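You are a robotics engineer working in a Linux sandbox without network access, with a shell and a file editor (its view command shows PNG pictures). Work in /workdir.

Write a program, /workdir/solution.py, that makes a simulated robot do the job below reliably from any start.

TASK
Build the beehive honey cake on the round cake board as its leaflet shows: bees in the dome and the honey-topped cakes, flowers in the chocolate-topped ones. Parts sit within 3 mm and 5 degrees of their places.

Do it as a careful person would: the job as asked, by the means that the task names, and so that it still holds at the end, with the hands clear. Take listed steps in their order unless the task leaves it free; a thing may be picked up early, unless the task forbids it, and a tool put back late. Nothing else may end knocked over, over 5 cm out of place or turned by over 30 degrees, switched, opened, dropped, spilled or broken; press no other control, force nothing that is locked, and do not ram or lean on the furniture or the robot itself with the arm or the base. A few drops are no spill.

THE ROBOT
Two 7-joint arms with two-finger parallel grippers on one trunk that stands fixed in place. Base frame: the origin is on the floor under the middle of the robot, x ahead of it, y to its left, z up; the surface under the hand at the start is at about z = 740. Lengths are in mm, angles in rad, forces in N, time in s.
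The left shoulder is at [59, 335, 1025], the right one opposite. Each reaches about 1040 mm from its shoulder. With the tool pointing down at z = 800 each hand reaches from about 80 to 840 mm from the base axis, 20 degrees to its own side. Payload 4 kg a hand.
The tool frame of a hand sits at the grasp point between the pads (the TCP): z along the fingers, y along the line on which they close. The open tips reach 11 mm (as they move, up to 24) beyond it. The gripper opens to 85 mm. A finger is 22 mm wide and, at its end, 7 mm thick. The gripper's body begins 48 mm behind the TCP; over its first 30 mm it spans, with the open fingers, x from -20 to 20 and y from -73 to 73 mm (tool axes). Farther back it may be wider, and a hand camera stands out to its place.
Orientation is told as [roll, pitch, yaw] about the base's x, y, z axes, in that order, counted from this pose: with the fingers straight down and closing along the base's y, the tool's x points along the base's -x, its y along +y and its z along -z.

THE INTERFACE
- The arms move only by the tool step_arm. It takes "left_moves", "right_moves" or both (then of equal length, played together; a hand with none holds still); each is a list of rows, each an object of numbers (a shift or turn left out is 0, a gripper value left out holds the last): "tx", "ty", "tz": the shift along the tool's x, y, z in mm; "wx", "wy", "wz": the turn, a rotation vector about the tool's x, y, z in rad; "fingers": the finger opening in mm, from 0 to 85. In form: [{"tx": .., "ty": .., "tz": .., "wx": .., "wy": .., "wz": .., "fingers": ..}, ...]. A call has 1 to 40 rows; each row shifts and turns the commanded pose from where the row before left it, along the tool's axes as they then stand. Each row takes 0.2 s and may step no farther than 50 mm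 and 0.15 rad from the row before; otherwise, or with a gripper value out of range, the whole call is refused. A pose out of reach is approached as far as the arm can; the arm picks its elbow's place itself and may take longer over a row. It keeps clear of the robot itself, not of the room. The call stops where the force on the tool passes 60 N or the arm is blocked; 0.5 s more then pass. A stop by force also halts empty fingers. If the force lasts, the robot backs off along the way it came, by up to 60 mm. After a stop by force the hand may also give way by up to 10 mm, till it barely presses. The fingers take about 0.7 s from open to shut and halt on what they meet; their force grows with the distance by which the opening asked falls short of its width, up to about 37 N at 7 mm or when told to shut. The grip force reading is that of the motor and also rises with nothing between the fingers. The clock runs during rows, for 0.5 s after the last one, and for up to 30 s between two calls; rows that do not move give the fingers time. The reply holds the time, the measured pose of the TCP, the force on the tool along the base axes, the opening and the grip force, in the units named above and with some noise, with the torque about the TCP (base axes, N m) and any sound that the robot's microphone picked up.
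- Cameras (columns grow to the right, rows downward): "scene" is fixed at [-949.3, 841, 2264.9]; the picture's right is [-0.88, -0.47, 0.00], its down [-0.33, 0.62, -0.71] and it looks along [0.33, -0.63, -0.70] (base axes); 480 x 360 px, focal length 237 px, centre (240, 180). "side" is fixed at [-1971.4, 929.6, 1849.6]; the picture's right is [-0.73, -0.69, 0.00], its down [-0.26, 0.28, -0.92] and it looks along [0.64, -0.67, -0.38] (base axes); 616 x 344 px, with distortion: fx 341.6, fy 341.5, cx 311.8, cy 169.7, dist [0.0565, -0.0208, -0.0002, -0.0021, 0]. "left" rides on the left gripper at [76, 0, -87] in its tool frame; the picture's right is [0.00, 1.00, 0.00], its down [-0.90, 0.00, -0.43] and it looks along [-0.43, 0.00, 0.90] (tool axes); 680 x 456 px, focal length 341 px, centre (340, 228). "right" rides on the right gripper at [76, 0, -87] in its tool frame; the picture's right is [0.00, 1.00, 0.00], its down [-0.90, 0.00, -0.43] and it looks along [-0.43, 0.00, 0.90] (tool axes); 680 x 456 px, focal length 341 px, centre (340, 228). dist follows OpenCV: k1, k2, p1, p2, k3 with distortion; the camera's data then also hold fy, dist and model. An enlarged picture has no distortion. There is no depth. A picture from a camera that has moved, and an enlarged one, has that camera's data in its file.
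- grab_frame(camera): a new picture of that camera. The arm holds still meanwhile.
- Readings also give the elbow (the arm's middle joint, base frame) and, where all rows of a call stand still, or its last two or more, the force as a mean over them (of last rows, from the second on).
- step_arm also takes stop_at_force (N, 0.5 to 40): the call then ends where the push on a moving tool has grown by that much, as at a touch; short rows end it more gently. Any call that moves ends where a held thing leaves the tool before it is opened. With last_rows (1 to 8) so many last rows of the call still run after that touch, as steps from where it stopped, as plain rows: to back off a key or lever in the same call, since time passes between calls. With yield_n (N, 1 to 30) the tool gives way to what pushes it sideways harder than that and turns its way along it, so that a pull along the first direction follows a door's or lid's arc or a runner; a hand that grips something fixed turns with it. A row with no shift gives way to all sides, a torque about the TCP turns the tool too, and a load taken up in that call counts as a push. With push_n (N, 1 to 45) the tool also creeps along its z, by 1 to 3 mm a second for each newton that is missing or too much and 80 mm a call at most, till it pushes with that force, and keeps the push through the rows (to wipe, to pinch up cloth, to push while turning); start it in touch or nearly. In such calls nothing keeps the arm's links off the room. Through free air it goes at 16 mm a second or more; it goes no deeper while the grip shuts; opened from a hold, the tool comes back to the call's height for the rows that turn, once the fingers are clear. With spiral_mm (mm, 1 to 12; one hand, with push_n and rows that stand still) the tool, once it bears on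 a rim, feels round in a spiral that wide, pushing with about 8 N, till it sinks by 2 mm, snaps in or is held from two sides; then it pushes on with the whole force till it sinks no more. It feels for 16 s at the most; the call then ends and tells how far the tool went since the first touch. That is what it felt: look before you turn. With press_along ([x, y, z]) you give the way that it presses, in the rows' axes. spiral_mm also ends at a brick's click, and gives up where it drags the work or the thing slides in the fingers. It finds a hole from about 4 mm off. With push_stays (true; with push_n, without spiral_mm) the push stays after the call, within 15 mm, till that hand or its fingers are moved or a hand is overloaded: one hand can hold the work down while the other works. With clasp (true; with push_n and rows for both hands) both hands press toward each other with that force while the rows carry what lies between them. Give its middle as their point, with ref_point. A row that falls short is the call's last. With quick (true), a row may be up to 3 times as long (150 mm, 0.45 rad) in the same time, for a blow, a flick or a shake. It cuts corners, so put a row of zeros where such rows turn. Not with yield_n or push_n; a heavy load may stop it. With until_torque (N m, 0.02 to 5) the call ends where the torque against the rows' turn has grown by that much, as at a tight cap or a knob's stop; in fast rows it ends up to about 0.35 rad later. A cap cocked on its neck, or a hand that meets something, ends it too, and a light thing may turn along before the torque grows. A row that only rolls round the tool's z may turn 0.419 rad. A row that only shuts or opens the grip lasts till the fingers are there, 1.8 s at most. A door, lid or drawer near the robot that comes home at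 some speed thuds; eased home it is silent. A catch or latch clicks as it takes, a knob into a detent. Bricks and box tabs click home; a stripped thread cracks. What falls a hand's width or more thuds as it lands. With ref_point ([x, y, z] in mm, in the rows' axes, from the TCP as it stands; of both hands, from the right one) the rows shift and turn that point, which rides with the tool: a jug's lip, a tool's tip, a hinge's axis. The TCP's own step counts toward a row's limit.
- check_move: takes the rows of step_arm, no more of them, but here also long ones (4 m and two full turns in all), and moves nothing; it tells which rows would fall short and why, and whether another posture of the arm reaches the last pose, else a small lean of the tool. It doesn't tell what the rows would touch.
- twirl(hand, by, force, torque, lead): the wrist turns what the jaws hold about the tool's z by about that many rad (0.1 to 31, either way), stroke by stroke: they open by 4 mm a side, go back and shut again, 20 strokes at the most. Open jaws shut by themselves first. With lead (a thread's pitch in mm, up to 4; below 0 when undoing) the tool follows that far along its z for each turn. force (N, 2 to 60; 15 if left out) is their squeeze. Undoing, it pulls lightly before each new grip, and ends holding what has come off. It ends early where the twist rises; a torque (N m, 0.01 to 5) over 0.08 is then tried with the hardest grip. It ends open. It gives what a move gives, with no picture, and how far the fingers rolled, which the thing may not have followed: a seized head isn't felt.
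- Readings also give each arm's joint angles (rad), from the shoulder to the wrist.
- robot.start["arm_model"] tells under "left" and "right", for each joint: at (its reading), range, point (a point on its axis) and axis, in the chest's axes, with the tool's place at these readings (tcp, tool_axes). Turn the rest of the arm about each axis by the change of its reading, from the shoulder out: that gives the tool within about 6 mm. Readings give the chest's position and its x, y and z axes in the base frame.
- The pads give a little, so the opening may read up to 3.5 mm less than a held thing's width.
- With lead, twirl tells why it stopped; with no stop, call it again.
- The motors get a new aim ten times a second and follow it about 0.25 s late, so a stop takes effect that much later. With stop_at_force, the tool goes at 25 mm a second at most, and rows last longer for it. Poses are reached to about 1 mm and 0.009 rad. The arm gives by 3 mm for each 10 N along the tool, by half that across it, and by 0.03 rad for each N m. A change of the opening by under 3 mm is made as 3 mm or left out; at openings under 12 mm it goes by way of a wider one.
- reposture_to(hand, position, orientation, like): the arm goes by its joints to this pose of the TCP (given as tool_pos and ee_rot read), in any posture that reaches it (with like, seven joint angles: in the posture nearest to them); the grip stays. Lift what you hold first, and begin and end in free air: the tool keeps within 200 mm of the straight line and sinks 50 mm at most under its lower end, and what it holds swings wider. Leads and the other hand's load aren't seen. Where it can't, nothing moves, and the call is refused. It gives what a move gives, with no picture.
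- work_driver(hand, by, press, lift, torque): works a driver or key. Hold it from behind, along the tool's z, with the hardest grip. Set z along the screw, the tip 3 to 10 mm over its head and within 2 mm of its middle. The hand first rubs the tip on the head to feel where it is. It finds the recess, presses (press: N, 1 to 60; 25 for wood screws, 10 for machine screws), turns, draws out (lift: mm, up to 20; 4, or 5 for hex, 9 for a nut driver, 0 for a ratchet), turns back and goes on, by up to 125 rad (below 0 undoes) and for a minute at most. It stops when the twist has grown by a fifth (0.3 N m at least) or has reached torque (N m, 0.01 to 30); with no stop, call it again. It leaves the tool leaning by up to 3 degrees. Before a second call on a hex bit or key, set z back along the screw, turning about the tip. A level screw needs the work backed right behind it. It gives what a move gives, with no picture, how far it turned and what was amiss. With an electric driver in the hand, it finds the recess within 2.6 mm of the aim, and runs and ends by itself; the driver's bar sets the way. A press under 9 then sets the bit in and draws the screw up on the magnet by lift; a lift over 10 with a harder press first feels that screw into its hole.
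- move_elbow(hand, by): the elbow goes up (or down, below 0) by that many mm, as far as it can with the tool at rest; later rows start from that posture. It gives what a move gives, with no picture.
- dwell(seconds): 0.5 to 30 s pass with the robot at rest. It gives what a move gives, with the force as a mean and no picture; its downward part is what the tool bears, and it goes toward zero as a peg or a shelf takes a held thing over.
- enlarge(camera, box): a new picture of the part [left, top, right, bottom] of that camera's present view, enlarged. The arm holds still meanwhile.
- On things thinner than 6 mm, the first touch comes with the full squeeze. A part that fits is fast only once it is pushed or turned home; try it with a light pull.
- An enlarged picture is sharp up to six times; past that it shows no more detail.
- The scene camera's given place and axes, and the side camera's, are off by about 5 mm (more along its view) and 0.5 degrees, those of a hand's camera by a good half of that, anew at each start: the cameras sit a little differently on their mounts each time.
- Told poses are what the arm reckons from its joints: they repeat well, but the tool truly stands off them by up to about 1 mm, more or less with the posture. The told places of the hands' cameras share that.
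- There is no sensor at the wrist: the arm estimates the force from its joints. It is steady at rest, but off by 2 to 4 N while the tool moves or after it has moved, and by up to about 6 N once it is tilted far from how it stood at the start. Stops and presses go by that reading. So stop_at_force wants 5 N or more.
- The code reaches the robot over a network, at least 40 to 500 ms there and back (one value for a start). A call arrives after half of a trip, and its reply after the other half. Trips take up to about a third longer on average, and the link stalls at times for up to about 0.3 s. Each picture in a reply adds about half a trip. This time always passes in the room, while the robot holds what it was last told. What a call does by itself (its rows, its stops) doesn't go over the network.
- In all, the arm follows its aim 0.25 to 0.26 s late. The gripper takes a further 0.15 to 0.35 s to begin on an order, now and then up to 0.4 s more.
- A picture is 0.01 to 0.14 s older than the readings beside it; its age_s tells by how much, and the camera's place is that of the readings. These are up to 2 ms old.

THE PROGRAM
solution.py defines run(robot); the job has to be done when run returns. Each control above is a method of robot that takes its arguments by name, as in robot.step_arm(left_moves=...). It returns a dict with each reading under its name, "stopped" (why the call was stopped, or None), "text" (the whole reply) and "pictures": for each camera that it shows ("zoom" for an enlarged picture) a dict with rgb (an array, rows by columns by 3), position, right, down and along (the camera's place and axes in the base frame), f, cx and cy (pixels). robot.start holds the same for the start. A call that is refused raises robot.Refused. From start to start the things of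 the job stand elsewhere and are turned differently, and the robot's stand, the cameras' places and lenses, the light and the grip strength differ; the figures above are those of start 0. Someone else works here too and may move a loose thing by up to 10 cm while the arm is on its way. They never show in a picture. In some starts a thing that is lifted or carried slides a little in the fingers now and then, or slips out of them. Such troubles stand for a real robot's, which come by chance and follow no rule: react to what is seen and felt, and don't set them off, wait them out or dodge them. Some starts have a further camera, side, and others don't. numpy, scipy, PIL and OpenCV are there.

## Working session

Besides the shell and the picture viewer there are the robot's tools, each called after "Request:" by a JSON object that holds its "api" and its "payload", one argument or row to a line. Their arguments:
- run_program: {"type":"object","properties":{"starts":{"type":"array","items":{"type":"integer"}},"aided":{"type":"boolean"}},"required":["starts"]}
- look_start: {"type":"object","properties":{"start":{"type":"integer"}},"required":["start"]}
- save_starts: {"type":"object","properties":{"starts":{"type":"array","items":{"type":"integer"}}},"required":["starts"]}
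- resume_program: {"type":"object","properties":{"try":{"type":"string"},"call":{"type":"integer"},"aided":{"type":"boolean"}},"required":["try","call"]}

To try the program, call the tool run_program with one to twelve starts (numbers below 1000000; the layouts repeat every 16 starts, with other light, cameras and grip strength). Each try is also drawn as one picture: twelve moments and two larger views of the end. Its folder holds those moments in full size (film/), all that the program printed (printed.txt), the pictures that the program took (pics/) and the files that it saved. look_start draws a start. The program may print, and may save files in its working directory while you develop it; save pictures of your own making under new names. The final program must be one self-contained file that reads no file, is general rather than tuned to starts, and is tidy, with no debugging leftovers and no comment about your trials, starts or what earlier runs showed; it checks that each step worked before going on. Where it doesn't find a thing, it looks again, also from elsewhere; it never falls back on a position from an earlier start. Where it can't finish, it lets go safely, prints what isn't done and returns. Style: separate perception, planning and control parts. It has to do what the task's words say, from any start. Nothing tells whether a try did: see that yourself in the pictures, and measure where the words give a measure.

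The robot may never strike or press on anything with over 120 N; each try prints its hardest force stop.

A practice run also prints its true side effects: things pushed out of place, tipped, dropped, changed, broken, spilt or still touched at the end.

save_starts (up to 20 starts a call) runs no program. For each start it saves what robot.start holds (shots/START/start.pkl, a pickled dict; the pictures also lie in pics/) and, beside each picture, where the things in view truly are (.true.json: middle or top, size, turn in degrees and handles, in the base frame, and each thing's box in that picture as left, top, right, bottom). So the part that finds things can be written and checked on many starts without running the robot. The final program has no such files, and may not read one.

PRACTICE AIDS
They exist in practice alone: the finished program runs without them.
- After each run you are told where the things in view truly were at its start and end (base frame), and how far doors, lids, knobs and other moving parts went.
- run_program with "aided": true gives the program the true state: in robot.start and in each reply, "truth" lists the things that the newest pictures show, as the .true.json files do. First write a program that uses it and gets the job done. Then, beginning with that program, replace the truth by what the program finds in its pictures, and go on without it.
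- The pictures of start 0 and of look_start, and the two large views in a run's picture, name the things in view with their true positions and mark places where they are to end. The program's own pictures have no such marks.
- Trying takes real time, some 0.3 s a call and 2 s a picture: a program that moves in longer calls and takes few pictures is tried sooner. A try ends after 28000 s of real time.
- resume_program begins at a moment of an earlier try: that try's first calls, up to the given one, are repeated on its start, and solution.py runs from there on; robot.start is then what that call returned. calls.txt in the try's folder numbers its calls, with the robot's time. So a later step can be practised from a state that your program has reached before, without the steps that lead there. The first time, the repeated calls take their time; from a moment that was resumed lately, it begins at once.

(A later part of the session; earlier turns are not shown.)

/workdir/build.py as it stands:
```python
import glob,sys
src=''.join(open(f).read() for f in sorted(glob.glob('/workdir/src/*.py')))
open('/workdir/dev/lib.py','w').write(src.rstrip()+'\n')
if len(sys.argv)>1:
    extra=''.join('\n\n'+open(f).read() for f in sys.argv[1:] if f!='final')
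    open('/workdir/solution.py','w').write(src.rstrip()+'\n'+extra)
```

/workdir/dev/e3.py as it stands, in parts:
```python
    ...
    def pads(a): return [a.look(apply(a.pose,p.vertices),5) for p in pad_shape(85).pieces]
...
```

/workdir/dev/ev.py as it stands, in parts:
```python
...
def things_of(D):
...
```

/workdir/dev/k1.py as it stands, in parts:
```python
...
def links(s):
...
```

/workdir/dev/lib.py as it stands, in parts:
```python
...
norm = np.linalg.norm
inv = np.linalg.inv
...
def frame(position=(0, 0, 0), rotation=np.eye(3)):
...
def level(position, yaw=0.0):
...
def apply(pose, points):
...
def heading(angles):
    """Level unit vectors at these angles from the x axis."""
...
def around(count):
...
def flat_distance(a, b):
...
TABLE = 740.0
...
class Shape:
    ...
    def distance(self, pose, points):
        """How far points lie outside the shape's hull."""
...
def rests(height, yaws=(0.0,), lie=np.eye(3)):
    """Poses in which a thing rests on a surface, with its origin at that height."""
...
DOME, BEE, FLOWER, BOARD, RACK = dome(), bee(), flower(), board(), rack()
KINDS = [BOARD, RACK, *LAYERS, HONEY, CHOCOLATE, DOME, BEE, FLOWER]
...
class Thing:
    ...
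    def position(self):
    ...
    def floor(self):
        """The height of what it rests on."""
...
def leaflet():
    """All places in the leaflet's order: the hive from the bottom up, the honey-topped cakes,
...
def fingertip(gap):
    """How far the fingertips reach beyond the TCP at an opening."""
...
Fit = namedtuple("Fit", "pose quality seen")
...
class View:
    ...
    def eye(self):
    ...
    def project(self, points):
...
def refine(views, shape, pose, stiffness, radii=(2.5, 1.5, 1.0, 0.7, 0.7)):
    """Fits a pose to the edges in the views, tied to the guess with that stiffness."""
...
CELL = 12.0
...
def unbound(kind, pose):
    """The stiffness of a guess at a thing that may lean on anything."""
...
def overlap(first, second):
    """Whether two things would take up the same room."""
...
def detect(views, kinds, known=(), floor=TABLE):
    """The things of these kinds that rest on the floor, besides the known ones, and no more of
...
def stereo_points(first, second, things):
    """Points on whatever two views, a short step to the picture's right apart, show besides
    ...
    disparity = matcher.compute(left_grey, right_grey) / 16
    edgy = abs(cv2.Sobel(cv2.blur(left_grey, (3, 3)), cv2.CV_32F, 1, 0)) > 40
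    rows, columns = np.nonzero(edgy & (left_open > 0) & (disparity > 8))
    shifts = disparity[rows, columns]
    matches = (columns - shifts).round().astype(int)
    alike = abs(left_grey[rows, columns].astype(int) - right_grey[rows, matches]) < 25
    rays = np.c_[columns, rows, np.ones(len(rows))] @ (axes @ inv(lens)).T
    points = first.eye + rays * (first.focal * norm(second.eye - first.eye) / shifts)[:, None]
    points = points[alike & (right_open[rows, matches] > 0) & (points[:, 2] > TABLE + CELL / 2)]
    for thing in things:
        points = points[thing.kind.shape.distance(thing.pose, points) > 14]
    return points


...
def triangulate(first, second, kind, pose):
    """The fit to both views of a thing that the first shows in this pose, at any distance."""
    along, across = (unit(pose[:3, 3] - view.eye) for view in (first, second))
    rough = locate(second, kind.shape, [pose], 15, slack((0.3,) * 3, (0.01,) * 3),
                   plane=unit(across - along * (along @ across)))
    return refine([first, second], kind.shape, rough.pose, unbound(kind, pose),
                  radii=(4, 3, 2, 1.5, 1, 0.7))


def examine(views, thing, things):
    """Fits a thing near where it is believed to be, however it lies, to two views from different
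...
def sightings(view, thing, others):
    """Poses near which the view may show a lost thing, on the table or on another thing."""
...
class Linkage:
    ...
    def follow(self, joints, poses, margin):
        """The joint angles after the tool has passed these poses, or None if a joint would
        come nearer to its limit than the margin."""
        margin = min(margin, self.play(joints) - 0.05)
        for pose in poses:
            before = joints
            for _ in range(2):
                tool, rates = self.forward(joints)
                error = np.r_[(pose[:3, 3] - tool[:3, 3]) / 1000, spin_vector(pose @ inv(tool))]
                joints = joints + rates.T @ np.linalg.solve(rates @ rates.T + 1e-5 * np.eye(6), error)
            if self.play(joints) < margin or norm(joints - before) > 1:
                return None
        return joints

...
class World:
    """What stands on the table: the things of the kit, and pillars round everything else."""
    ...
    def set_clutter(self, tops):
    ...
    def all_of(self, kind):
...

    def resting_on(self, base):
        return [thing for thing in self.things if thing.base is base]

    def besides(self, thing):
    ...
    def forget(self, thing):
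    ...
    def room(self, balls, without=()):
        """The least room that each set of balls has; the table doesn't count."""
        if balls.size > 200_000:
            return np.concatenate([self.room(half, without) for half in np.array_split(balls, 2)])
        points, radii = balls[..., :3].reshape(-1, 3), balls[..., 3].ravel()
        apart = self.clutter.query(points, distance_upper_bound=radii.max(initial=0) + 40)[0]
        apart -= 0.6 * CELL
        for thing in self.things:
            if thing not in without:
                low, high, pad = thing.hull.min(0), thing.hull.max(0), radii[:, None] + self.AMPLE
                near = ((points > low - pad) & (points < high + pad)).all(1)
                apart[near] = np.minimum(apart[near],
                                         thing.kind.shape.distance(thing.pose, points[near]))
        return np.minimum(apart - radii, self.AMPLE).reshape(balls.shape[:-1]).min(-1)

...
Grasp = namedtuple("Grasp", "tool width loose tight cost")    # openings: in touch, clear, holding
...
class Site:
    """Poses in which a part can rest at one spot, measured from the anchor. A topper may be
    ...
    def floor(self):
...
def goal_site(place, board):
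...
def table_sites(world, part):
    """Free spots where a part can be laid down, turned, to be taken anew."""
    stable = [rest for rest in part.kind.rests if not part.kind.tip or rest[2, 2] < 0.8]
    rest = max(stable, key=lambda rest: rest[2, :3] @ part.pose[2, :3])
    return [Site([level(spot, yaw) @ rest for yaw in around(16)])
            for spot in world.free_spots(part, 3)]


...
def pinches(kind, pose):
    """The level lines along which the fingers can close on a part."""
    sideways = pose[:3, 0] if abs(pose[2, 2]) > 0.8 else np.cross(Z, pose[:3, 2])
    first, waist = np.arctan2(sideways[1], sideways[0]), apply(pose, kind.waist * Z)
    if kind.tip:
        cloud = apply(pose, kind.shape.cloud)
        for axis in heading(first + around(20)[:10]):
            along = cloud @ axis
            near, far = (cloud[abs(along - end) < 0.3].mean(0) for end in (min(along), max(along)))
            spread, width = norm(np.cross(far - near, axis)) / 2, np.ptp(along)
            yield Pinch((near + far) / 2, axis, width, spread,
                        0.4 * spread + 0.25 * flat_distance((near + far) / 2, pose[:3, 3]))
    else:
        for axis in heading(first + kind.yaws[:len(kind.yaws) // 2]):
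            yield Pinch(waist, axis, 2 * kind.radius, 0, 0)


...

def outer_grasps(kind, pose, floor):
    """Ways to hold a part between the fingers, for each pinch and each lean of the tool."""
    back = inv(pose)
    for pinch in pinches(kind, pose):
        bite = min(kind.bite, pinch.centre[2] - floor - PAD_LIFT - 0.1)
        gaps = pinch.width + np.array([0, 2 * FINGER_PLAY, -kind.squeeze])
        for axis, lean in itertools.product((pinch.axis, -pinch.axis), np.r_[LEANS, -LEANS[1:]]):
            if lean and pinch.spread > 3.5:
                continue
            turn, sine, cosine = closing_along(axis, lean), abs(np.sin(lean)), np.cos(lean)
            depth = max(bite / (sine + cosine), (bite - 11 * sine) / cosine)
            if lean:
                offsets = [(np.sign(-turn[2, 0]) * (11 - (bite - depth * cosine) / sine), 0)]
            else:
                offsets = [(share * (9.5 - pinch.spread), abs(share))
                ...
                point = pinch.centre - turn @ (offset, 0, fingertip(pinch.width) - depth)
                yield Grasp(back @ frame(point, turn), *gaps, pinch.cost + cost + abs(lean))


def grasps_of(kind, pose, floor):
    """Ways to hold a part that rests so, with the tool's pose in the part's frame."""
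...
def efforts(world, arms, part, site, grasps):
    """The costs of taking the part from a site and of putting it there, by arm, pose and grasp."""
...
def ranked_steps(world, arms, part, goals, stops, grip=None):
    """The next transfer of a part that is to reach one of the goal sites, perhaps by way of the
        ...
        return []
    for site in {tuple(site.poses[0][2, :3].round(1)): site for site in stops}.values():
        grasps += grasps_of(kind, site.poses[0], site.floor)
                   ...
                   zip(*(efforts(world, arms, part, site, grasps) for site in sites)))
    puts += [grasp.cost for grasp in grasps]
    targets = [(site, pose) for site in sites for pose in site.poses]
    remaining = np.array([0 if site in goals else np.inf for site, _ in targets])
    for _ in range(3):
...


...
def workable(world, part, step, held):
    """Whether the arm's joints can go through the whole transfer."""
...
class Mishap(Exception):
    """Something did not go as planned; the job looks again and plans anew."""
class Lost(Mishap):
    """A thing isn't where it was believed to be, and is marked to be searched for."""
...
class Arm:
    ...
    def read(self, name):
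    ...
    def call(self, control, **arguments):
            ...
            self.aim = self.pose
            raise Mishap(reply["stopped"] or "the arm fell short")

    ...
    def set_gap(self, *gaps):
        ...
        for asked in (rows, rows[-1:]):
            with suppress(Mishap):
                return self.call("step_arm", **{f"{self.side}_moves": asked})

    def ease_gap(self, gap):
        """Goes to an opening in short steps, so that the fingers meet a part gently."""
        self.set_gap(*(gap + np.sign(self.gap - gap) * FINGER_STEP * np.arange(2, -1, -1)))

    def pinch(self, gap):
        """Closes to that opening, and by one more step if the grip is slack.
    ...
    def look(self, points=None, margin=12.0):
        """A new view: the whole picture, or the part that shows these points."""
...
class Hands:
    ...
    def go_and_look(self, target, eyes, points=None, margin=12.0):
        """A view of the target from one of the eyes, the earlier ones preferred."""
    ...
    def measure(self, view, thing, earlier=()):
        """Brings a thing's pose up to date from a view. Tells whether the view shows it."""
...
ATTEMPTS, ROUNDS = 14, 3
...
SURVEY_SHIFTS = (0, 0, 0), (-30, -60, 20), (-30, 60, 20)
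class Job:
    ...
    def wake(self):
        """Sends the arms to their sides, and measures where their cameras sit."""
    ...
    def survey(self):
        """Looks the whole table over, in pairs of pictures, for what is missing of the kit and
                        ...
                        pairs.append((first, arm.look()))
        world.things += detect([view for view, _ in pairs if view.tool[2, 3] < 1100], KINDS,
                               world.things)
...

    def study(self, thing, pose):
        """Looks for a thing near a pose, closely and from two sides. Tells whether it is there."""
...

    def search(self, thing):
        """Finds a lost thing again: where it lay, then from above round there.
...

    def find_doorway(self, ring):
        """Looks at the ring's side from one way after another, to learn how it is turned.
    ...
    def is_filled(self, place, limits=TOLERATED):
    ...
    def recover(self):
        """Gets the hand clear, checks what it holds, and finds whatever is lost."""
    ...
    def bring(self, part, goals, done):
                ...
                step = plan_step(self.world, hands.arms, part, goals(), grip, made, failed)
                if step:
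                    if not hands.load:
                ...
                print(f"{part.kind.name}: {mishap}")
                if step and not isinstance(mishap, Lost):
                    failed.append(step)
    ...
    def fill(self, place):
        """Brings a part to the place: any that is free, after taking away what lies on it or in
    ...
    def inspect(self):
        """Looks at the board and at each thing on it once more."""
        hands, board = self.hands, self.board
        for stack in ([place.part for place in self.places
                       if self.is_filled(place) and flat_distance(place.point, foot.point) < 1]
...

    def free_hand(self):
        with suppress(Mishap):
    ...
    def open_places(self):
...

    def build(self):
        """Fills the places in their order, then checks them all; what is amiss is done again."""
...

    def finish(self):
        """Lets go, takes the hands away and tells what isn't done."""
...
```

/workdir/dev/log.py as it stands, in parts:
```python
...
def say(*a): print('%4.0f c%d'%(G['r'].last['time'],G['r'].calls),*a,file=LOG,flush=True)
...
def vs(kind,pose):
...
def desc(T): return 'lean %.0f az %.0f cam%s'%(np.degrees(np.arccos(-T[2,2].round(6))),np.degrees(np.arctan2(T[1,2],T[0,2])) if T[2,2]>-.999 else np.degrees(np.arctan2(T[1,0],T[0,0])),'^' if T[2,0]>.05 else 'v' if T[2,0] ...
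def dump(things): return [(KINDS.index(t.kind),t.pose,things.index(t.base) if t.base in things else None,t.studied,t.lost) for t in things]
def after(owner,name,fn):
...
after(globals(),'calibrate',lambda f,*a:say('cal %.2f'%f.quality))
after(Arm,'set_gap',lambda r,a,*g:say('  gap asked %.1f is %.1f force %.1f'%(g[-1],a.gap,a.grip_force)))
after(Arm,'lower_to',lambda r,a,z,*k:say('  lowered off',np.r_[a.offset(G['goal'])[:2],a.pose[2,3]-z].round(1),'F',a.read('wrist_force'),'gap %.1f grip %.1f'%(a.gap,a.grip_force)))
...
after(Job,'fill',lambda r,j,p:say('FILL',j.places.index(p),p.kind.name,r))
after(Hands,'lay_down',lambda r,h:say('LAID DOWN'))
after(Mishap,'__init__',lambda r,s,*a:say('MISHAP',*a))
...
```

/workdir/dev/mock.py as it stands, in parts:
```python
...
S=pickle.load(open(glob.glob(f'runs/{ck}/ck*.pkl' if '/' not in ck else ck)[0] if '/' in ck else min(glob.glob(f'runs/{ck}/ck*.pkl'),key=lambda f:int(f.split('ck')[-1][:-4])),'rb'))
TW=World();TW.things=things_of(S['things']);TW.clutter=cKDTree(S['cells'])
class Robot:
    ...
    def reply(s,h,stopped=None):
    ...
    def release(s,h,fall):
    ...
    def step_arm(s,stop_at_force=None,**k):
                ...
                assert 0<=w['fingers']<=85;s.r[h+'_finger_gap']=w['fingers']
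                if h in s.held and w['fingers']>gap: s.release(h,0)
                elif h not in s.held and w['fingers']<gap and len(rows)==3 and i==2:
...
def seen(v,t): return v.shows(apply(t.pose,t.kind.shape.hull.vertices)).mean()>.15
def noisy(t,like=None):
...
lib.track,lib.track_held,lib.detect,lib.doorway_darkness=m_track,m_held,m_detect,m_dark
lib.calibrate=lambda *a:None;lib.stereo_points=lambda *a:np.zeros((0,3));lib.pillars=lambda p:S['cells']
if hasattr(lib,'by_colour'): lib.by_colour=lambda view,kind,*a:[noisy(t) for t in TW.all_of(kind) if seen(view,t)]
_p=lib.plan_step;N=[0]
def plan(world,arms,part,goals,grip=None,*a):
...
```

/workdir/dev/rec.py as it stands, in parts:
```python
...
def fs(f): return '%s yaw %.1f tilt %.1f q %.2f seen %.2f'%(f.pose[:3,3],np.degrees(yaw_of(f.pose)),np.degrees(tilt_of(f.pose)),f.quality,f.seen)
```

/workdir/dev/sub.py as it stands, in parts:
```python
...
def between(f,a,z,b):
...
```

```bash
cd /workdir; python3 - <<'E'
from dev.sub import *
sub('27','''    return refine([first, second], kind.shape, rough.pose, unbound(kind, pose),
                  radii=(4, 3, 2, 1.5, 1, 0.7))
''','''    fit = refine([first, second], kind.shape, rough.pose, unbound(kind, pose), (4, 3, 2, 1.5, 1, 0.7))
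    return fit._replace(quality=fit.quality * min(1, 2 * fit.seen))
''')
between('50','    def search(','    def find_doorway','''    def follow_up(self, thing, views):
        """Studies each spot where the views may show the thing. Tells whether it was found."""
        tried = []
        for view in views:
            for pose in sightings(view, thing, self.world.besides(thing)):
                if all(norm(pose[:3, 3] - point) > 8 for point in tried):
                    tried.append(pose[:3, 3])
                    if self.study(thing, pose):
                        return True
        return False

    def search(self, thing):
        """Finds a lost thing again: where it lay, then from above round there.
        If it is nowhere near, it is forgotten."""
        def views(middle):
            for target in [middle, *(middle + 110 * heading(around(4)))]:
                with suppress(Mishap):
                    yield self.hands.go_and_look(target, [target + (-back, 0, 300) for back in (0, 100, 200)])

        in_the_air = thing.position[2] > thing.floor + 35
        if not (not in_the_air and self.study(thing, thing.pose)
                or self.follow_up(thing, views(np.r_[thing.position[:2], TABLE]))):
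            self.world.forget(thing)

''')
sub('50','''        for _ in range(2):
            views.append(self.hands.go_and_look(guess.position, eyes, guess.hull, 22))
            eyes = [eye for eye in eyes if norm(eye - views[0].eye) > 110]
        fit = examine(views, guess, others)
''','''        with suppress(Mishap):
            for _ in range(2):
                views.append(self.hands.go_and_look(guess.position, eyes, guess.hull, 22))
                eyes = [eye for eye in eyes if norm(eye - views[0].eye) > 110]
        fit = len(views) == 2 and examine(views, guess, others)
''')
between('50','        world.things += detect(','    def study(','''        views = [view for view, _ in pairs if view.tool[2, 3] < 1100]
        world.things += detect(views, KINDS, world.things)
        if pairs:
            world.set_clutter(np.vstack([stereo_points(*pair, world.things) for pair in pairs]))
        for kind in (BEE, FLOWER):
            while len(world.all_of(kind)) < kind.count:
                stray = Thing(kind, np.eye(4))
                if not self.follow_up(stray, views):
                    break
                world.add(stray)

''')
sub('50','if step and not isinstance(mishap, Lost):','if step:')
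between('50','        for stack in ([place.part','    def free_hand','''        for foot in (place for place in self.places if not place.below):
            stack = [place for place in self.places if flat_distance(place.point, foot.point) < 1]
            top = stack[-1].part.top
            eyes = [top + (-back, 0, up) for up in (170, 220) for back in (0, 60, 120)]
            if not hands.measure(hands.go_and_look(top, eyes), board):
                raise Lost(board)
            view = hands.active.look(np.vstack([place.part.hull for place in stack]))
            for place in stack:
                if place.kind.tip and len(stack) > 2:
                    view = hands.active.look(place.part.hull)
                place.part.lost = not (hands.measure(view, place.part) and self.is_filled(place))

''')
E
python3 build.py; python3 -m dev.p2 016_start6 905 -108 | tail -9
```

```text
[('narrow layer', array([790., -55., 740.])), ('sugar flower', array([ 861., -196.,  768.])), ('sugar bee', array([ 905., -108.,  747.]))]
room -19.4 right strain 1.4 w 35 lean 48 az   -3 camv head 8
room -19.4 right strain 1.4 w 35 lean 48 az   -3 cam^ head 28
room -22.0 right strain 1.8 w 35 lean 35 az   -3 camv head 35
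room -22.0 right strain 0.6 w 35 lean 35 az   -3 cam^ head 35
room -22.5 right strain 1.7 w 35 lean 55 az   -3 cam^ head 24
room -22.5 right strain 1.6 w 35 lean 55 az   -3 camv head -9
room -22.6 right strain 2.6 w 35 lean 62 az   -3 cam^ head 15
room -22.6 right strain 1.7 w 35 lean 62 az   -3 camv head -26
```

View /workdir/view/a.png

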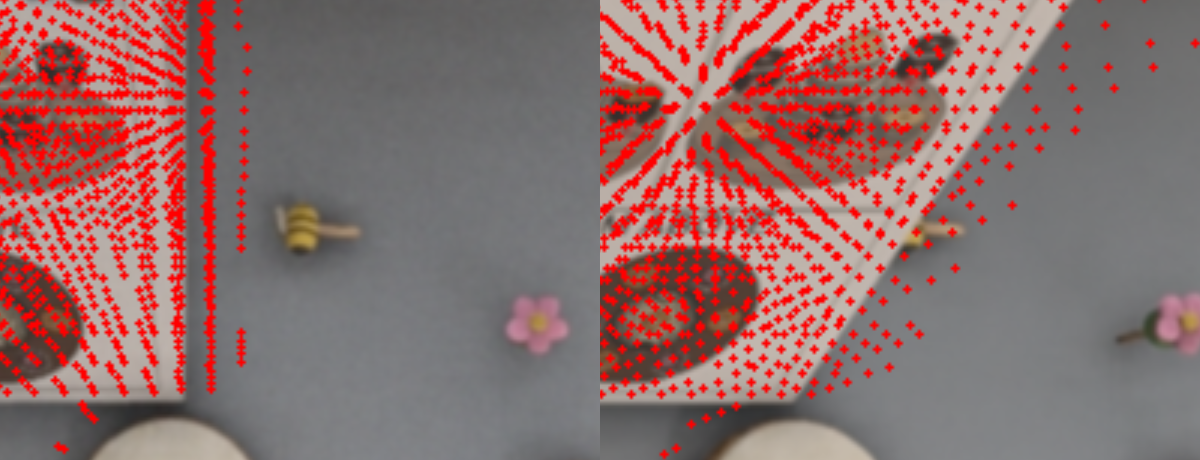

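```bash
cd /workdir; python3 - <<'E'
from dev.sub import *
between('25','    points = points[alike &',None,'''    return points[alike & (right_open[rows, matches] > 0) & (points[:, 2] > TABLE + CELL / 2)]


def pillars(points, things):
    """The tops of upright pillars, one to a cell of the table, that cover those of the points
    that are well attested and belong to none of the things."""
    for thing in things:
        points = points[thing.kind.shape.distance(thing.pose, points) > 14]
    cells, counts = np.unique(np.floor((points - TABLE * Z) / CELL + 0.5), axis=0, return_counts=True)
    cells = cells[(counts >= 6) & (cells[:, 2] >= 1)][::-1]
    tops = cells[np.unique(cells[:, :2], axis=0, return_index=True)[1]]
    return tops * CELL + TABLE * Z


''')
between('50','        views = [view for view, _ in pairs','    def study(','''        views = [view for view, _ in pairs if view.tool[2, 3] < 1100]
        world.things += detect(views, KINDS, world.things)
        points = np.vstack([np.empty((0, 3)), *(stereo_points(*pair, world.things) for pair in pairs)])
        world.set_clutter(pillars(points, world.things))
        for kind in (BEE, FLOWER):
            while world.lacks(kind) and self.follow_up(stray := Thing(kind, np.eye(4)), views):
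                world.things.append(stray)
                world.set_clutter(pillars(points, world.things))

''')
sub('32','''    def resting_on(self, base):''','''    def lacks(self, kind):
        return len(self.all_of(kind)) < kind.count

    def resting_on(self, base):''')
between('50','    def build(self):','    def finish(','''    def take_stock(self, *kinds):
        """Finds what is lost, and surveys the table while things of these kinds are missing."""
        with suppress(Mishap):
            self.recover()
        for _ in SURVEY_SHIFTS:
            if any(map(self.world.lacks, kinds)):
                self.survey()

    def build(self):
        """Fills the places in their order, then checks them all; what is amiss is done again."""
        self.wake()
        for _ in range(ROUNDS):
            for place in self.places:
                self.take_stock(BOARD, place.kind)
                if not self.is_filled(place) and not self.fill(place):
                    break
            else:
                with suppress(Mishap):
                    self.inspect()
                    self.recover()
                    if not self.open_places():
                        return

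''')
sub('34','''        cloud = apply(pose, kind.shape.cloud)
        for axis''','''        cloud = apply(pose, np.vstack([piece.vertices for piece in kind.shape.pieces[:-1]]))
        for axis''')
sub('34','''    """The level lines along which the fingers can close on a part."""''','''    """The level lines along which the fingers can close on a cake, or on a topper's head."""''')
sub('34','pinch.spread > 3.5','pinch.spread > 4.2')
sub('34','''                yield Grasp(back @ frame(point, turn), *gaps, pinch.cost + cost + abs(lean))
''','''                grasp = Grasp(back @ frame(point, turn), *gaps, pinch.cost + cost + abs(lean))
                if not kind.tip or spares_stick(kind, grasp):
                    yield grasp
''')
sub('34','''def outer_grasps(''','''def spares_stick(kind, grasp):
    """Whether a topper's stick stays clear of the pads."""
    x, y, z = apply(inv(grasp.tool), np.outer(np.linspace(-7, -kind.tip, 12), Z)).T
    return not ((abs(x) < 12) & (abs(y) > grasp.width / 2 - 1.5) & (z < fingertip(grasp.width) + 1)).any()


def outer_grasps(''')
sub('dev/mock.py',"lib.pillars=lambda p:S['cells']","lib.pillars=lambda *a:S['cells']")
between('dev/mock.py',"if hasattr(lib,'by_colour')","_p=lib.plan_step","""lib.colour_marks=lambda view,kind,others:np.reshape([view.project(t.position) for t in TW.all_of(kind) if seen(view,t) and not any(overlap(t,o) for o in others if o.kind is kind)],(-1,2))
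def m_examine(views,thing,things):
    c=[t for t in TW.all_of(thing.kind) if norm(t.position-thing.position)<15 and all(seen(v,t) for v in views)]
    return Fit(noisy(c[0],thing.pose),.95,1) if c else None
lib.examine=m_examine
""")
between('dev/mock.py',"                if h in s.held and w['fingers']>gap","            near=[t","""                if h in s.held and (w['fingers']>gap)!=s.held[h][0].kind.held_inside: s.release(h,0)
                elif h not in s.held and len(rows)==3 and i==2:
                    t=min((t for t in TW.things if t.kind not in(BOARD,RACK) and not TW.resting_on(t)),key=lambda t:t.kind.shape.distance(t.pose,tip))
                    if t.kind.shape.distance(t.pose,tip)<10 and (w['fingers']>gap)==t.kind.held_inside: s.held[h]=t,inv(s.T[h])@t.pose;t.base=None
""")
E
python3 build.py; (V=1 python3 -m dev.mock 016_start6 1 0 0 > /tmp/a.txt 2>&1 &  python3 -m dev.mock 017_start10 2 0.04 0.04 > /tmp/b.txt 2>&1; wait); tail -40 /tmp/a.txt | sed -E 's/\[ +/[/g; s/  +/ /g; s/\.( |\])/\1/g'; tail -30 /tmp/b.txt
```

```text
 163 wide layer [768 511 740] 0s left 1.2 w17 goal
 189 medium layer [564 338 740] 1s left 0.0 w17 goal
 212 narrow layer [790 -55 740] 0s right 1.0 w74 goal
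 244 solid layer [799 -324 740] 0s right 0.6 w58 goal
 270 dome [788 -216 740] 0s right 0.6 w40 goal
 295 honey-topped cake [712 -168 740] 1s right 4.3 w44 table
 322 honey-topped cake [400 -200 740] 0s left 0.5 w44 goal
 358 honey-topped cake [690 -247 740] 0s right 0.7 w44 goal
 390 honey-topped cake [509 -363 740] 0s right 1.6 w44 goal
 417 chocolate-topped cake [629 -167 740] 0s left 3.1 w44 goal
 452 chocolate-topped cake [648 -55 740] 0s left 0.9 w44 goal
 477 chocolate-topped cake [369 -97 740] 0s left 0.4 w44 goal
 503 sugar bee [448 -45 747] 13s left 7.5 w23 hold
 532 sugar bee [639 55 798] 0s left 0.2 w23 goal
 561 sugar bee [661 -378 747] 34s right 11.5 w22 table
 592 sugar bee [420 120 747] 15s right 6.5 w23 hold
 618 sugar bee [639 55 798] 0s left 0.4 w23 goal
 654 sugar bee [491 -209 747] 29s right 8.8 w23 hold
 687 sugar bee [557 190 798] 0s left 0.7 w14 goal
 723 sugar bee [905 -108 747] 0s None
 729 sugar bee [905 -108 747] 0s None
 729 sugar flower [861 -196 768] 13s right 6.3 w22 hold
 757 sugar flower [559 98 802] 43s right 6.2 w22 hold
 782 sugar flower [559 99 802] 28s right 6.0 w22 hold
 804 sugar flower [559 98 802] 25s right 6.0 w22 hold
 826 sugar flower [559 99 802] 25s right 6.0 w22 hold
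 849 sugar flower [559 99 802] 24s right 6.0 w22 hold
 871 sugar flower [559 98 802] 24s right 6.0 w22 hold
 893 sugar flower [559 98 802] 25s right 6.0 w22 hold
 916 sugar flower [559 98 802] 25s right 6.0 w22 hold
 938 sugar flower [559 99 802] 25s right 6.0 w22 hold
 960 sugar flower [559 99 802] 26s right 6.0 w22 hold
 982 sugar flower [559 99 802] 26s right 6.0 w22 hold
1005 sugar flower [559 99 802] 25s right 6.0 w22 hold
1026 sugar flower [558 98 802] 27s right 6.0 w22 hold
1048 sugar bee [905 -108 747] 0s None
1054 sugar bee [905 -108 747] 0s None
1054 sugar bee [905 -108 747] 0s None
Not in place: 1 x sugar bee, 3 x sugar flower
END 016_start6 t 1054 pics 221 plans 40 cpu 656 BAD [16, 17, 18]
 186  *drop wide layer [824. 434. 740.] None
wide layer: the held thing left the tool
 276  *moved narrow layer
narrow layer: the narrow layer isn't where it was
 364  *drop dome [ 586. -127.  740.] None
dome: the held thing left the tool
 419  *moved honey-topped cake
honey-topped cake: the honey-topped cake isn't where it was
 521  *drop honey-topped cake [507. 142. 766.] board
honey-topped cake: the held thing left the tool
 745  *drop sugar bee [476. -82. 771.] rack
sugar bee: the held thing left the tool
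 846  *drop sugar bee [507. 141. 799.] honey-topped cake
sugar bee: the held thing left the tool
 879  *drop sugar bee [540.  23. 773.] board
sugar bee: the held thing left the tool
 932  *drop sugar bee [591.   8. 799.] honey-topped cake
sugar bee: the held thing left the tool
END 017_start10 t 1216 pics 254 plans 35 cpu 181 ok
```

```bash
cd /workdir; export OMP_NUM_THREADS=1 OPENBLAS_NUM_THREADS=1; python3 -m dev.p2 016_start6 905 -108 | tail -12; cat > dev/p3.py <<'E'
from dev.ev import *
from dev.p1 import FA,links,desc
import cProfile,pstats
S=pickle.load(open(min(glob.glob(f'runs/016_start6/ck*.pkl'),key=lambda f:int(f.split('ck')[-1][:-4])),'rb'));W=World();W.things=things_of(S['things']);W.clutter=cKDTree(S['cells'])
d,L=links(0);arms=[FA(h,L[h]) for h in L];board=W.all_of(BOARD)[0];P=leaflet();print(L['left'].upper,L['left'].fore,L['left'].hand)
for pl in P[:13]:
    pl.part=[t for t in W.all_of(pl.kind) if not t.base][0];g=goal_site(pl,board);pl.part.pose=g.poses[0];pl.part.base=g.base
b=min(W.things,key=lambda t:flat_distance(t.position,(905,-108)))
for p in pinches(BEE,b.pose): print('%.0f w%.1f s%.1f'%(np.degrees(np.arctan2(p.axis[1],p.axis[0])),p.width,p.spread),end='; ')
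print(Counter(round(g.width,1) for g in grasps_of(BEE,b.pose,740)))
f=min(W.things,key=lambda t:flat_distance(t.position,(861,-196)))
for k in range(2):
    G=table_sites(W,f);pr=cProfile.Profile();st=pr.runcall(plan_step,W,arms,f,G);print(st.cost,st.site in G,desc(st.pose@st.grasp.tool))
    r=ranked_steps(W,arms,f,G,[]);print(len(r),[(round(s.cost,1),workable(W,f,s,False),desc(f.pose@s.grasp.tool),desc(s.pose@s.grasp.tool)) for s in r[:3]])
    f.pose,f.base=st.pose,st.site.base
pstats.Stats(pr).sort_stats('tottime').print_stats(5)
E
python3 -m dev.p3 | grep -v '^$' | cut -c1-400
```

```text
 [   0.06    0.03    1.   -107.73]
 [   0.13    0.99   -0.04  747.  ]
 [   0.      0.      0.      1.  ]]
[('narrow layer', array([790., -55., 740.])), ('sugar flower', array([ 861., -196.,  768.])), ('sugar bee', array([ 905., -108.,  747.]))]
room -1.9 right strain 0.4 w 20 lean 55 az   51 cam^ head 21
room -2.3 right strain 0.5 w 20 lean 48 az   51 cam^ head 25
room -3.7 right strain 1.2 w 20 lean 42 az   51 camv head 20
room -3.7 right strain 1.1 w 20 lean 42 az   51 cam^ head 28
room -7.7 right strain 1.7 w 17 lean 42 az   33 camv head 20
room -7.7 right strain 1.1 w 17 lean 42 az   33 cam^ head 28
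room -7.8 right strain 0.6 w 20 lean 48 az   51 camv head 6
room -8.4 right strain 1.8 w 17 lean 35 az   33 camv head 32
420.8148523994846 314.4441762857121 309.5001453957655
177 w22.7 s1.3; -165 w21.9 s3.4; -147 w22.3 s1.6; -129 w21.4 s2.8; -111 w19.6 s3.7; -93 w17.6 s3.6; -75 w16.8 s0.2; -57 w17.5 s3.0; -39 w20.1 s4.1; -21 w21.9 s3.3; Counter({np.float64(21.9): 76, np.float64(22.7): 38, np.float64(22.3): 36, np.float64(21.4): 28, np.float64(20.1): 26, np.float64(17.5): 16, np.float64(16.8): 2})
6.344023537842287 False lean 24 az   -4 cam^
0 []
6.067302921590277 False lean  0 az    3 cam-
0 []
         694346 function calls (693996 primitive calls) in 18.853 seconds
   Ordered by: internal time
   List reduced from 240 to 5 due to restriction <5>
   ncalls  tottime  percall  cumtime  percall filename:lineno(function)
   391/59   10.557    0.027   17.842    0.302 /workdir/dev/lib.py:1214(room)
    22944    5.072    0.000    5.072    0.000 {method 'reduce' of 'numpy.ufunc' objects}
     4634    1.866    0.000    4.815    0.001 /workdir/dev/lib.py:179(distance)
    16640    0.223    0.000    0.229    0.000 /workdir/dev/lib.py:56(apply)
       58    0.139    0.002    0.141    0.002 /workdir/dev/lib.py:1143(placed)
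```

```bash
cd /workdir; export OMP_NUM_THREADS=1 OPENBLAS_NUM_THREADS=1; python3 - <<'E'
from dev.sub import *
between('25','    cells, counts = np.unique(np.floor',None,'''    cells, members, counts = np.unique(np.floor((points - TABLE * Z) / CELL + 0.5), axis=0,
                                       return_inverse=True, return_counts=True)
    middles = np.stack([np.bincount(members.ravel(), values) / counts for values in points.T], -1)
    attested = np.nonzero(counts >= 6)[0][::-1]
    return middles[attested[np.unique(cells[attested, :2], axis=0, return_index=True)[1]]]


''')
sub('32','apart -= 0.6 * CELL','apart -= CELL / 3')
sub('34','''    return [Site([level(spot, yaw) @ rest for yaw in around(16)])
''','''    return [Site([level(spot, yaw) @ rest for yaw in around(16)], drop=part.kind.tip / 4)
''')
between('34','    for site in {tuple(','    puts += [grasp.cost','''    lies = {site: site.poses[0][2, 2].round(1) for site in sites}
    meant_for = [np.nan] * len(grasps)
    for lie, site in {lies[site]: site for site in stops}.items():
        grasps += [grasp for grasp in grasps_of(kind, site.poses[0], site.floor) if grasp.cost < 2]
        meant_for += [lie] * (len(grasps) - len(meant_for))
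    takes, puts = (np.concatenate(costs, axis=1) for costs in
                   zip(*(efforts(world, arms, part, site, grasps) for site in sites)))
''')
sub('34','''    remaining = np.array([0 if''','''    takes[:, np.not_equal.outer([lies[site] for site, _ in targets], meant_for)] = np.inf
    remaining = np.array([0 if''')
E
python3 build.py; cat > dev/mkck.py <<'E'
# python3 -m dev.mkck RUN... : redo the survey's perception offline and store it as ck0.pkl
from dev.ev import *
for run in sys.argv[1:]:
    R=Run(run);V=[R[i] for i in range(min(R.n,44))];V=[v for v in V if v.gap<3 and v.focal<400][:32];pairs=list(zip(V[::2],V[1::2]))
    T=detect([v for v,_ in pairs if v.tool[2,3]<1100],KINDS,[]);W=World();W.things=T;W.set_clutter(pillars(np.vstack([stereo_points(*p,T) for p in pairs]),T))
    print(run,len(pairs),'missing',[k.name for k in KINDS if W.lacks(k)],len(W.clutter.data))
    pickle.dump(dict(things=[(KINDS.index(t.kind),t.pose,None,False,False) for t in T],cells=np.array(W.clutter.data)),open(f'runs/{run}/ck0.pkl','wb'))
E
python3 -m dev.mkck 016_start6 016_start2 016_start7 017_start0 017_start10 017_start11 & python3 -m dev.mkck 010_start3 010_start5 010_start8 010_start9 008_start1 009_start4; wait;  python3 -m dev.p2 016_start6 905 -108 | tail -8 | head -4; python3 -m dev.p3 | grep -v '^$' | cut -c1-300 | sed -n 3,8p; python3 -c "
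from dev.lib import *
for k in (BEE,FLOWER):
  for r in k.rests[0],k.rests[-1]: print(k.name,r[2,2].round(1),[(round(p.width),round(float(p.cost),1)) for p in pinches(k,r)])"
```

```text
010_start3 16 missing [] 10376
010_start5 16 missing [] 9852
010_start8 16 missing ['sugar bee'] 10310
010_start9 16 missing [] 9946
008_start1 12 missing [] 5854
009_start4 11 missing [] 9958
016_start6 16 missing [] 10510
016_start2 16 missing [] 9924
016_start7 16 missing [] 10873
017_start0 16 missing [] 9922
017_start10 16 missing [] 10431
017_start11 16 missing [] 9566
room 3.7 right strain 0.5 w 20 lean 48 az   51 cam^ head 25
room 2.6 right strain 1.2 w 20 lean 42 az   51 camv head 20
room 2.6 right strain 1.1 w 20 lean 42 az   51 cam^ head 28
room 1.8 right strain 0.4 w 20 lean 55 az   51 cam^ head 21
3.642156815139738 True lean 39 az  -88 camv
210 [(np.float64(3.6), True, 'lean 35 az    3 cam^', 'lean 39 az  -88 camv'), (np.float64(3.7), True, 'lean 35 az    3 cam^', 'lean 39 az  -66 camv'), (np.float64(3.7), True, 'lean 35 az    3 cam^', 'lean 39 az  114 camv')]
0.2470292417070581 True lean  0 az   22 cam-
400 [(np.float64(0.2), True, 'lean  0 az   90 cam-', 'lean  0 az   22 cam-'), (np.float64(0.3), True, 'lean  0 az   90 cam-', 'lean  0 az   45 cam-'), (np.float64(0.3), True, 'lean  0 az   90 cam-', 'lean  0 az   68 cam-')]
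         126711 function calls (126689 primitive calls) in 0.640 seconds
   Ordered by: internal time
sugar bee 0.0 [(23, 0.0), (22, 1.2), (22, 1.2), (21, 1.5), (19, 1.8), (17, 1.6), (17, 0.8), (17, 1.7), (20, 1.8), (22, 1.2)]
sugar bee 1.0 [(23, 0.0), (22, 1.2), (20, 1.8), (17, 1.6), (15, 2.6), (14, 0.2), (15, 2.6), (17, 1.6), (20, 1.8), (22, 1.2)]
sugar flower 1.0 [(22, 0.2), (23, 0.7), (22, 0.2), (23, 0.7), (22, 0.2), (23, 0.7), (22, 0.2), (23, 0.7), (22, 0.2), (23, 0.7)]
sugar flower 0.3 [(23, 0.0), (22, 1.2), (21, 1.9), (19, 2.2), (18, 2.6), (16, 2.6), (18, 2.6), (19, 2.3), (21, 1.8), (22, 1.2)]
```

```bash
cd /workdir; export OMP_NUM_THREADS=1 OPENBLAS_NUM_THREADS=1; cat > dev/mocks.sh <<'E'
#!/bin/bash
# dev/mocks.sh seed pdrop pmove RUN...
export OMP_NUM_THREADS=1 OPENBLAS_NUM_THREADS=1; s=$1;a=$2;b=$3;shift 3
printf '%s\n' "$@" | xargs -P2 -I{} sh -c "python3 -m dev.mock {} $s $a $b > /tmp/m_{}.txt 2>&1"
for r in "$@"; do grep -v -E "isn't where|left the tool" /tmp/m_$r.txt | tail -${N:-8} | sed -E 's/\[ +/[/g; s/  +/ /g; s/\.( |\])/\1/g'; done
E
chmod +x dev/mocks.sh; time dev/mocks.sh 1 0 0 016_start6 010_start3 008_start1 009_start4 010_start9 010_start5 017_start0 016_start7
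```

```text
 721 sugar bee [905 -108 747] 8s right 16.6 w20 table
END 016_start6 t 942 pics 196 plans 27 cpu 67 ok
 472 sugar bee [856 -390 747] 4s right 12.8 w17 table
 705 sugar bee [514 -301 747] 3s right 13.2 w21 table
END 010_start3 t 892 pics 186 plans 25 cpu 38 ok
END 008_start1 t 996 pics 201 plans 28 cpu 78 ok
END 009_start4 t 865 pics 181 plans 24 cpu 57 ok
END 010_start9 t 902 pics 186 plans 25 cpu 64 ok
END 010_start5 t 954 pics 196 plans 27 cpu 80 ok
 639 sugar bee [626 -383 747] 4s right 12.1 w17 table
 727 sugar bee [739 -190 747] 3s right 13.4 w22 table
END 017_start0 t 948 pics 196 plans 27 cpu 41 ok
END 016_start7 t 890 pics 186 plans 25 cpu 29 ok
real	3m55.210s
user	7m34.225s
sys	0m1.988s
```

```bash
cd /workdir; python3 - <<'E'
from dev.sub import *
s=open('dev/log.py').read().replace("a.grip_force","a.read('grip_force')")
s=s.replace("after(Hands,'lay_down'","after(globals(),'examine',lambda f,V,t,*a:say('STUDY p%d %.0fs'%(V[0].i,G['dt']),t.kind.name[:9],t.position.round(),'NONE' if not f else fs(f),vs(t.kind,f.pose if f else t.pose)))\nafter(Hands,'lay_down'")
open('dev/log.py','w').write(s)
sub('40','raise Mishap(reply["stopped"] or "the arm fell short")','raise Mishap((reply["stopped"] or "the arm fell short").split(";")[0])')
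E
python3 build.py dev/rec.py dev/log.py
```

```text
(no output)
```

Request:
{"api": "run_program", "payload": {
  "starts": [22,28,45,62],
  "aided": true
}}

```text
start 22: the program ran to its end; ended at 1171 s after 686 calls; force stops 0; side effects: none; picture: runs/022_start22/film.png
truly, at the start (base frame, mm): round cake board middle [637.0, 147.0, 753.0], turned -89.0 degrees; doorway cake layer middle [586.0, 485.0, 748.0], turned -102.0 degrees; widest plain cake layer middle [748.0, 353.0, 748.0], turned -91.0 degrees; wide cake layer middle [768.0, 511.0, 748.0], turned -1.0 degrees; medium cake layer middle [563.0, 338.0, 748.0], turned -86.0 degrees; narrow cake layer middle [790.0, -55.0, 748.0], turned -90.0 degrees; solid cake layer middle [800.0, -324.0, 748.0], turned -145.0 degrees; glazed cake dome middle [788.0, -216.0, 751.0], turned -141.0 degrees; honey-topped comb cake middle [691.0, -247.0, 756.0], turned -99.0 degrees; chocolate-topped comb cake middle [648.0, -54.0, 756.0], turned -97.0 degrees; honey-topped comb cake middle [712.0, -167.0, 756.0], turned -109.0 degrees; chocolate-topped comb cake middle [628.0, -166.0, 756.0], turned -64.0 degrees; honey-topped comb cake middle [510.0, -363.0, 756.0], turned 153.0 degrees; chocolate-topped comb cake middle [369.0, -96.0, 756.0], turned -76.0 degrees; sugar bee middle [488.0, -214.0, 747.0], turned 152.0 degrees; sugar flower middle [457.0, 50.0, 756.0], turned 126.0 degrees
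truly, at the end (base frame, mm): round cake board middle [637.0, 147.0, 753.0], turned -89.0 degrees; doorway cake layer middle [636.0, 147.0, 768.0], turned -89.0 degrees; widest plain cake layer middle [637.0, 147.0, 784.0], turned -105.0 degrees; wide cake layer middle [637.0, 147.0, 800.0], turned -15.0 degrees; medium cake layer middle [637.0, 148.0, 816.0], turned -99.0 degrees; narrow cake layer middle [637.0, 147.0, 832.0], turned -60.0 degrees; solid cake layer middle [636.0, 147.0, 848.0], turned -130.0 degrees; glazed cake dome middle [636.0, 147.0, 867.0], turned -64.0 degrees; honey-topped comb cake middle [638.0, 57.0, 776.0], turned -89.0 degrees; chocolate-topped comb cake middle [716.0, 104.0, 776.0], turned -89.0 degrees; honey-topped comb cake middle [556.0, 191.0, 776.0], turned -89.0 degrees; chocolate-topped comb cake middle [560.0, 100.0, 776.0], turned -88.0 degrees; honey-topped comb cake middle [715.0, 195.0, 776.0], turned -149.0 degrees; chocolate-topped comb cake middle [635.0, 237.0, 776.0], turned 31.0 degrees; sugar bee middle [556.0, 191.0, 791.0], turned -88.0 degrees; sugar flower middle [634.0, 236.0, 790.0], turned -160.0 degrees
sugar bee: the sugar bee isn't where it was
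sugar bee: the sugar bee isn't where it was
sugar bee: the sugar bee isn't where it was
sugar bee: the sugar bee isn't where it was

start 28: the program ran to its end; ended at 984 s after 601 calls; force stops 0; side effects: none; picture: runs/022_start28/film.png
truly, at the start (base frame, mm): round cake board middle [605.0, 100.0, 753.0], turned -90.0 degrees; doorway cake layer middle [456.0, 509.0, 748.0], turned -91.0 degrees; widest plain cake layer middle [696.0, 302.0, 748.0], turned -90.0 degrees; wide cake layer middle [861.0, 429.0, 748.0], turned -70.0 degrees; medium cake layer middle [441.0, 294.0, 748.0], turned -1.0 degrees; narrow cake layer middle [712.0, -94.0, 748.0], turned -53.0 degrees; solid cake layer middle [753.0, -219.0, 748.0], turned -75.0 degrees; glazed cake dome middle [735.0, -389.0, 751.0], turned 96.0 degrees; honey-topped comb cake middle [564.0, -124.0, 756.0], turned -78.0 degrees; chocolate-topped comb cake middle [625.0, -210.0, 756.0], turned 27.0 degrees; honey-topped comb cake middle [637.0, -411.0, 756.0], turned -121.0 degrees; chocolate-topped comb cake middle [856.0, -208.0, 756.0], turned 148.0 degrees; honey-topped comb cake middle [552.0, -416.0, 756.0], turned -128.0 degrees; chocolate-topped comb cake middle [418.0, 10.0, 756.0], turned 150.0 degrees; sugar bee middle [556.0, -248.0, 747.0], turned 74.0 degrees; sugar bee middle [447.0, 110.0, 747.0], turned 53.0 degrees
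truly, at the end (base frame, mm): round cake board middle [605.0, 100.0, 753.0], turned -90.0 degrees; doorway cake layer middle [605.0, 100.0, 768.0], turned -90.0 degrees; widest plain cake layer middle [605.0, 100.0, 784.0], turned -120.0 degrees; wide cake layer middle [605.0, 100.0, 800.0], turned -146.0 degrees; medium cake layer middle [605.0, 100.0, 816.0], turned -30.0 degrees; narrow cake layer middle [605.0, 100.0, 832.0], turned -23.0 degrees; solid cake layer middle [605.0, 100.0, 848.0], turned -48.0 degrees; glazed cake dome middle [605.0, 100.0, 867.0], turned 125.0 degrees; honey-topped comb cake middle [684.0, 145.0, 776.0], turned -90.0 degrees; chocolate-topped comb cake middle [606.0, 191.0, 776.0], turned -30.0 degrees; honey-topped comb cake middle [605.0, 10.0, 776.0], turned -150.0 degrees; chocolate-topped comb cake middle [526.0, 54.0, 776.0], turned 150.0 degrees; honey-topped comb cake middle [526.0, 145.0, 776.0], turned 30.0 degrees; chocolate-topped comb cake middle [684.0, 55.0, 776.0], turned -150.0 degrees; sugar flower middle [526.0, 55.0, 790.0], turned -163.0 degrees; star die middle [305.0, -528.0, 763.0], turned -90.0 degrees
doorway layer: the doorway layer isn't where it was
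solid layer: stopped in row 6 (right hand): the held thing left the tool
sugar bee: the sugar bee isn't where it was
sugar bee: the sugar bee isn't where it was

start 45: the program ran to its end; ended at 1190 s after 648 calls; force stops 0; side effects: none; picture: runs/022_start45/film.png
truly, at the start (base frame, mm): round cake board middle [567.0, 104.0, 753.0], turned -90.0 degrees; doorway cake layer middle [453.0, 444.0, 748.0], turned -12.0 degrees; widest plain cake layer middle [698.0, 321.0, 748.0], turned -91.0 degrees; wide cake layer middle [667.0, 451.0, 748.0], turned -88.0 degrees; medium cake layer middle [473.0, 303.0, 748.0], turned -76.0 degrees; narrow cake layer middle [834.0, -192.0, 748.0], turned 82.0 degrees; solid cake layer middle [766.0, -359.0, 748.0], turned -153.0 degrees; glazed cake dome middle [692.0, -224.0, 751.0], turned 13.0 degrees; honey-topped comb cake middle [627.0, -82.0, 756.0], turned 11.0 degrees; chocolate-topped comb cake middle [718.0, -96.0, 756.0], turned -178.0 degrees; honey-topped comb cake middle [617.0, -250.0, 756.0], turned -42.0 degrees; chocolate-topped comb cake middle [885.0, -371.0, 756.0], turned -111.0 degrees; honey-topped comb cake middle [396.0, -31.0, 756.0], turned -99.0 degrees; chocolate-topped comb cake middle [857.0, -279.0, 756.0], turned 90.0 degrees; sugar bee middle [422.0, -299.0, 747.0], turned 84.0 degrees; sugar flower middle [614.0, -411.0, 756.0], turned -47.0 degrees
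truly, at the end (base frame, mm): round cake board middle [567.0, 104.0, 753.0], turned -90.0 degrees; doorway cake layer middle [568.0, 104.0, 768.0], turned -90.0 degrees; widest plain cake layer middle [567.0, 104.0, 784.0], turned -121.0 degrees; wide cake layer middle [568.0, 105.0, 800.0], turned -133.0 degrees; medium cake layer middle [567.0, 105.0, 816.0], turned -107.0 degrees; narrow cake layer middle [567.0, 104.0, 832.0], turned 111.0 degrees; solid cake layer middle [568.0, 104.0, 848.0], turned -107.0 degrees; glazed cake dome middle [568.0, 104.0, 867.0], turned 0.0 degrees; honey-topped comb cake middle [489.0, 149.0, 776.0], turned 30.0 degrees; chocolate-topped comb cake middle [489.0, 58.0, 776.0], turned -150.0 degrees; honey-topped comb cake middle [567.0, 14.0, 776.0], turned -90.0 degrees; chocolate-topped comb cake middle [567.0, 195.0, 776.0], turned -30.0 degrees; honey-topped comb cake middle [646.0, 150.0, 776.0], turned -30.0 degrees; chocolate-topped comb cake middle [646.0, 59.0, 776.0], turned -150.0 degrees; sugar flower middle [490.0, 58.0, 790.0], turned 53.0 degrees; sugar bee middle [646.0, 150.0, 791.0], turned -89.0 degrees
sugar bee: the sugar bee isn't where it was
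sugar bee: the sugar bee isn't where it was
sugar flower: stopped in row 2 (left hand): the held thing left the tool
sugar flower: the sugar flower isn't where it was
sugar flower: the sugar flower isn't where it was
sugar flower: stopped in row 3 (left hand): the held thing left the tool
Not in place: 1 x sugar flower

start 62: the program ran to its end; ended at 960 s after 602 calls; force stops 0; side effects: none; picture: runs/022_start62/film.png
truly, at the start (base frame, mm): round cake board middle [655.0, 150.0, 753.0], turned -90.0 degrees; doorway cake layer middle [561.0, 496.0, 748.0], turned 81.0 degrees; widest plain cake layer middle [722.0, 362.0, 748.0], turned 114.0 degrees; wide cake layer middle [735.0, 500.0, 748.0], turned -90.0 degrees; medium cake layer middle [409.0, 310.0, 748.0], turned -100.0 degrees; narrow cake layer middle [753.0, -52.0, 748.0], turned -103.0 degrees; solid cake layer middle [911.0, -197.0, 748.0], turned -149.0 degrees; glazed cake dome middle [425.0, -258.0, 751.0], turned -63.0 degrees; honey-topped comb cake middle [873.0, -104.0, 756.0], turned 175.0 degrees; chocolate-topped comb cake middle [409.0, 115.0, 756.0], turned -121.0 degrees; honey-topped comb cake middle [637.0, -136.0, 756.0], turned 83.0 degrees; chocolate-topped comb cake middle [785.0, -217.0, 756.0], turned -36.0 degrees; honey-topped comb cake middle [378.0, -143.0, 756.0], turned -35.0 degrees; chocolate-topped comb cake middle [683.0, -271.0, 756.0], turned 102.0 degrees; sugar bee middle [616.0, -279.0, 747.0], turned 112.0 degrees; sugar flower middle [373.0, -68.0, 755.0], turned 88.0 degrees
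truly, at the end (base frame, mm): round cake board middle [655.0, 150.0, 753.0], turned -90.0 degrees; doorway cake layer middle [654.0, 150.0, 768.0], turned -91.0 degrees; widest plain cake layer middle [654.0, 150.0, 784.0], turned 99.0 degrees; wide cake layer middle [655.0, 150.0, 800.0], turned -120.0 degrees; medium cake layer middle [654.0, 150.0, 816.0], turned -115.0 degrees; narrow cake layer middle [655.0, 150.0, 832.0], turned -43.0 degrees; solid cake layer middle [654.0, 150.0, 848.0], turned -104.0 degrees; glazed cake dome middle [655.0, 150.0, 867.0], turned -18.0 degrees; honey-topped comb cake middle [733.0, 196.0, 776.0], turned -30.0 degrees; chocolate-topped comb cake middle [577.0, 105.0, 776.0], turned 150.0 degrees; honey-topped comb cake middle [576.0, 194.0, 776.0], turned 91.0 degrees; chocolate-topped comb cake middle [733.0, 105.0, 776.0], turned -90.0 degrees; honey-topped comb cake middle [656.0, 59.0, 776.0], turned -30.0 degrees; chocolate-topped comb cake middle [656.0, 241.0, 776.0], turned 91.0 degrees; sugar flower middle [577.0, 105.0, 790.0], turned 126.0 degrees; sugar bee middle [656.0, 60.0, 791.0], turned -90.0 degrees
honey-topped cake: stopped in row 2 (right hand): the held thing left the tool
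honey-topped cake: stopped in row 2 (left hand): the held thing left the tool
sugar bee: the sugar bee isn't where it was
sugar bee: the sugar bee isn't where it was
```

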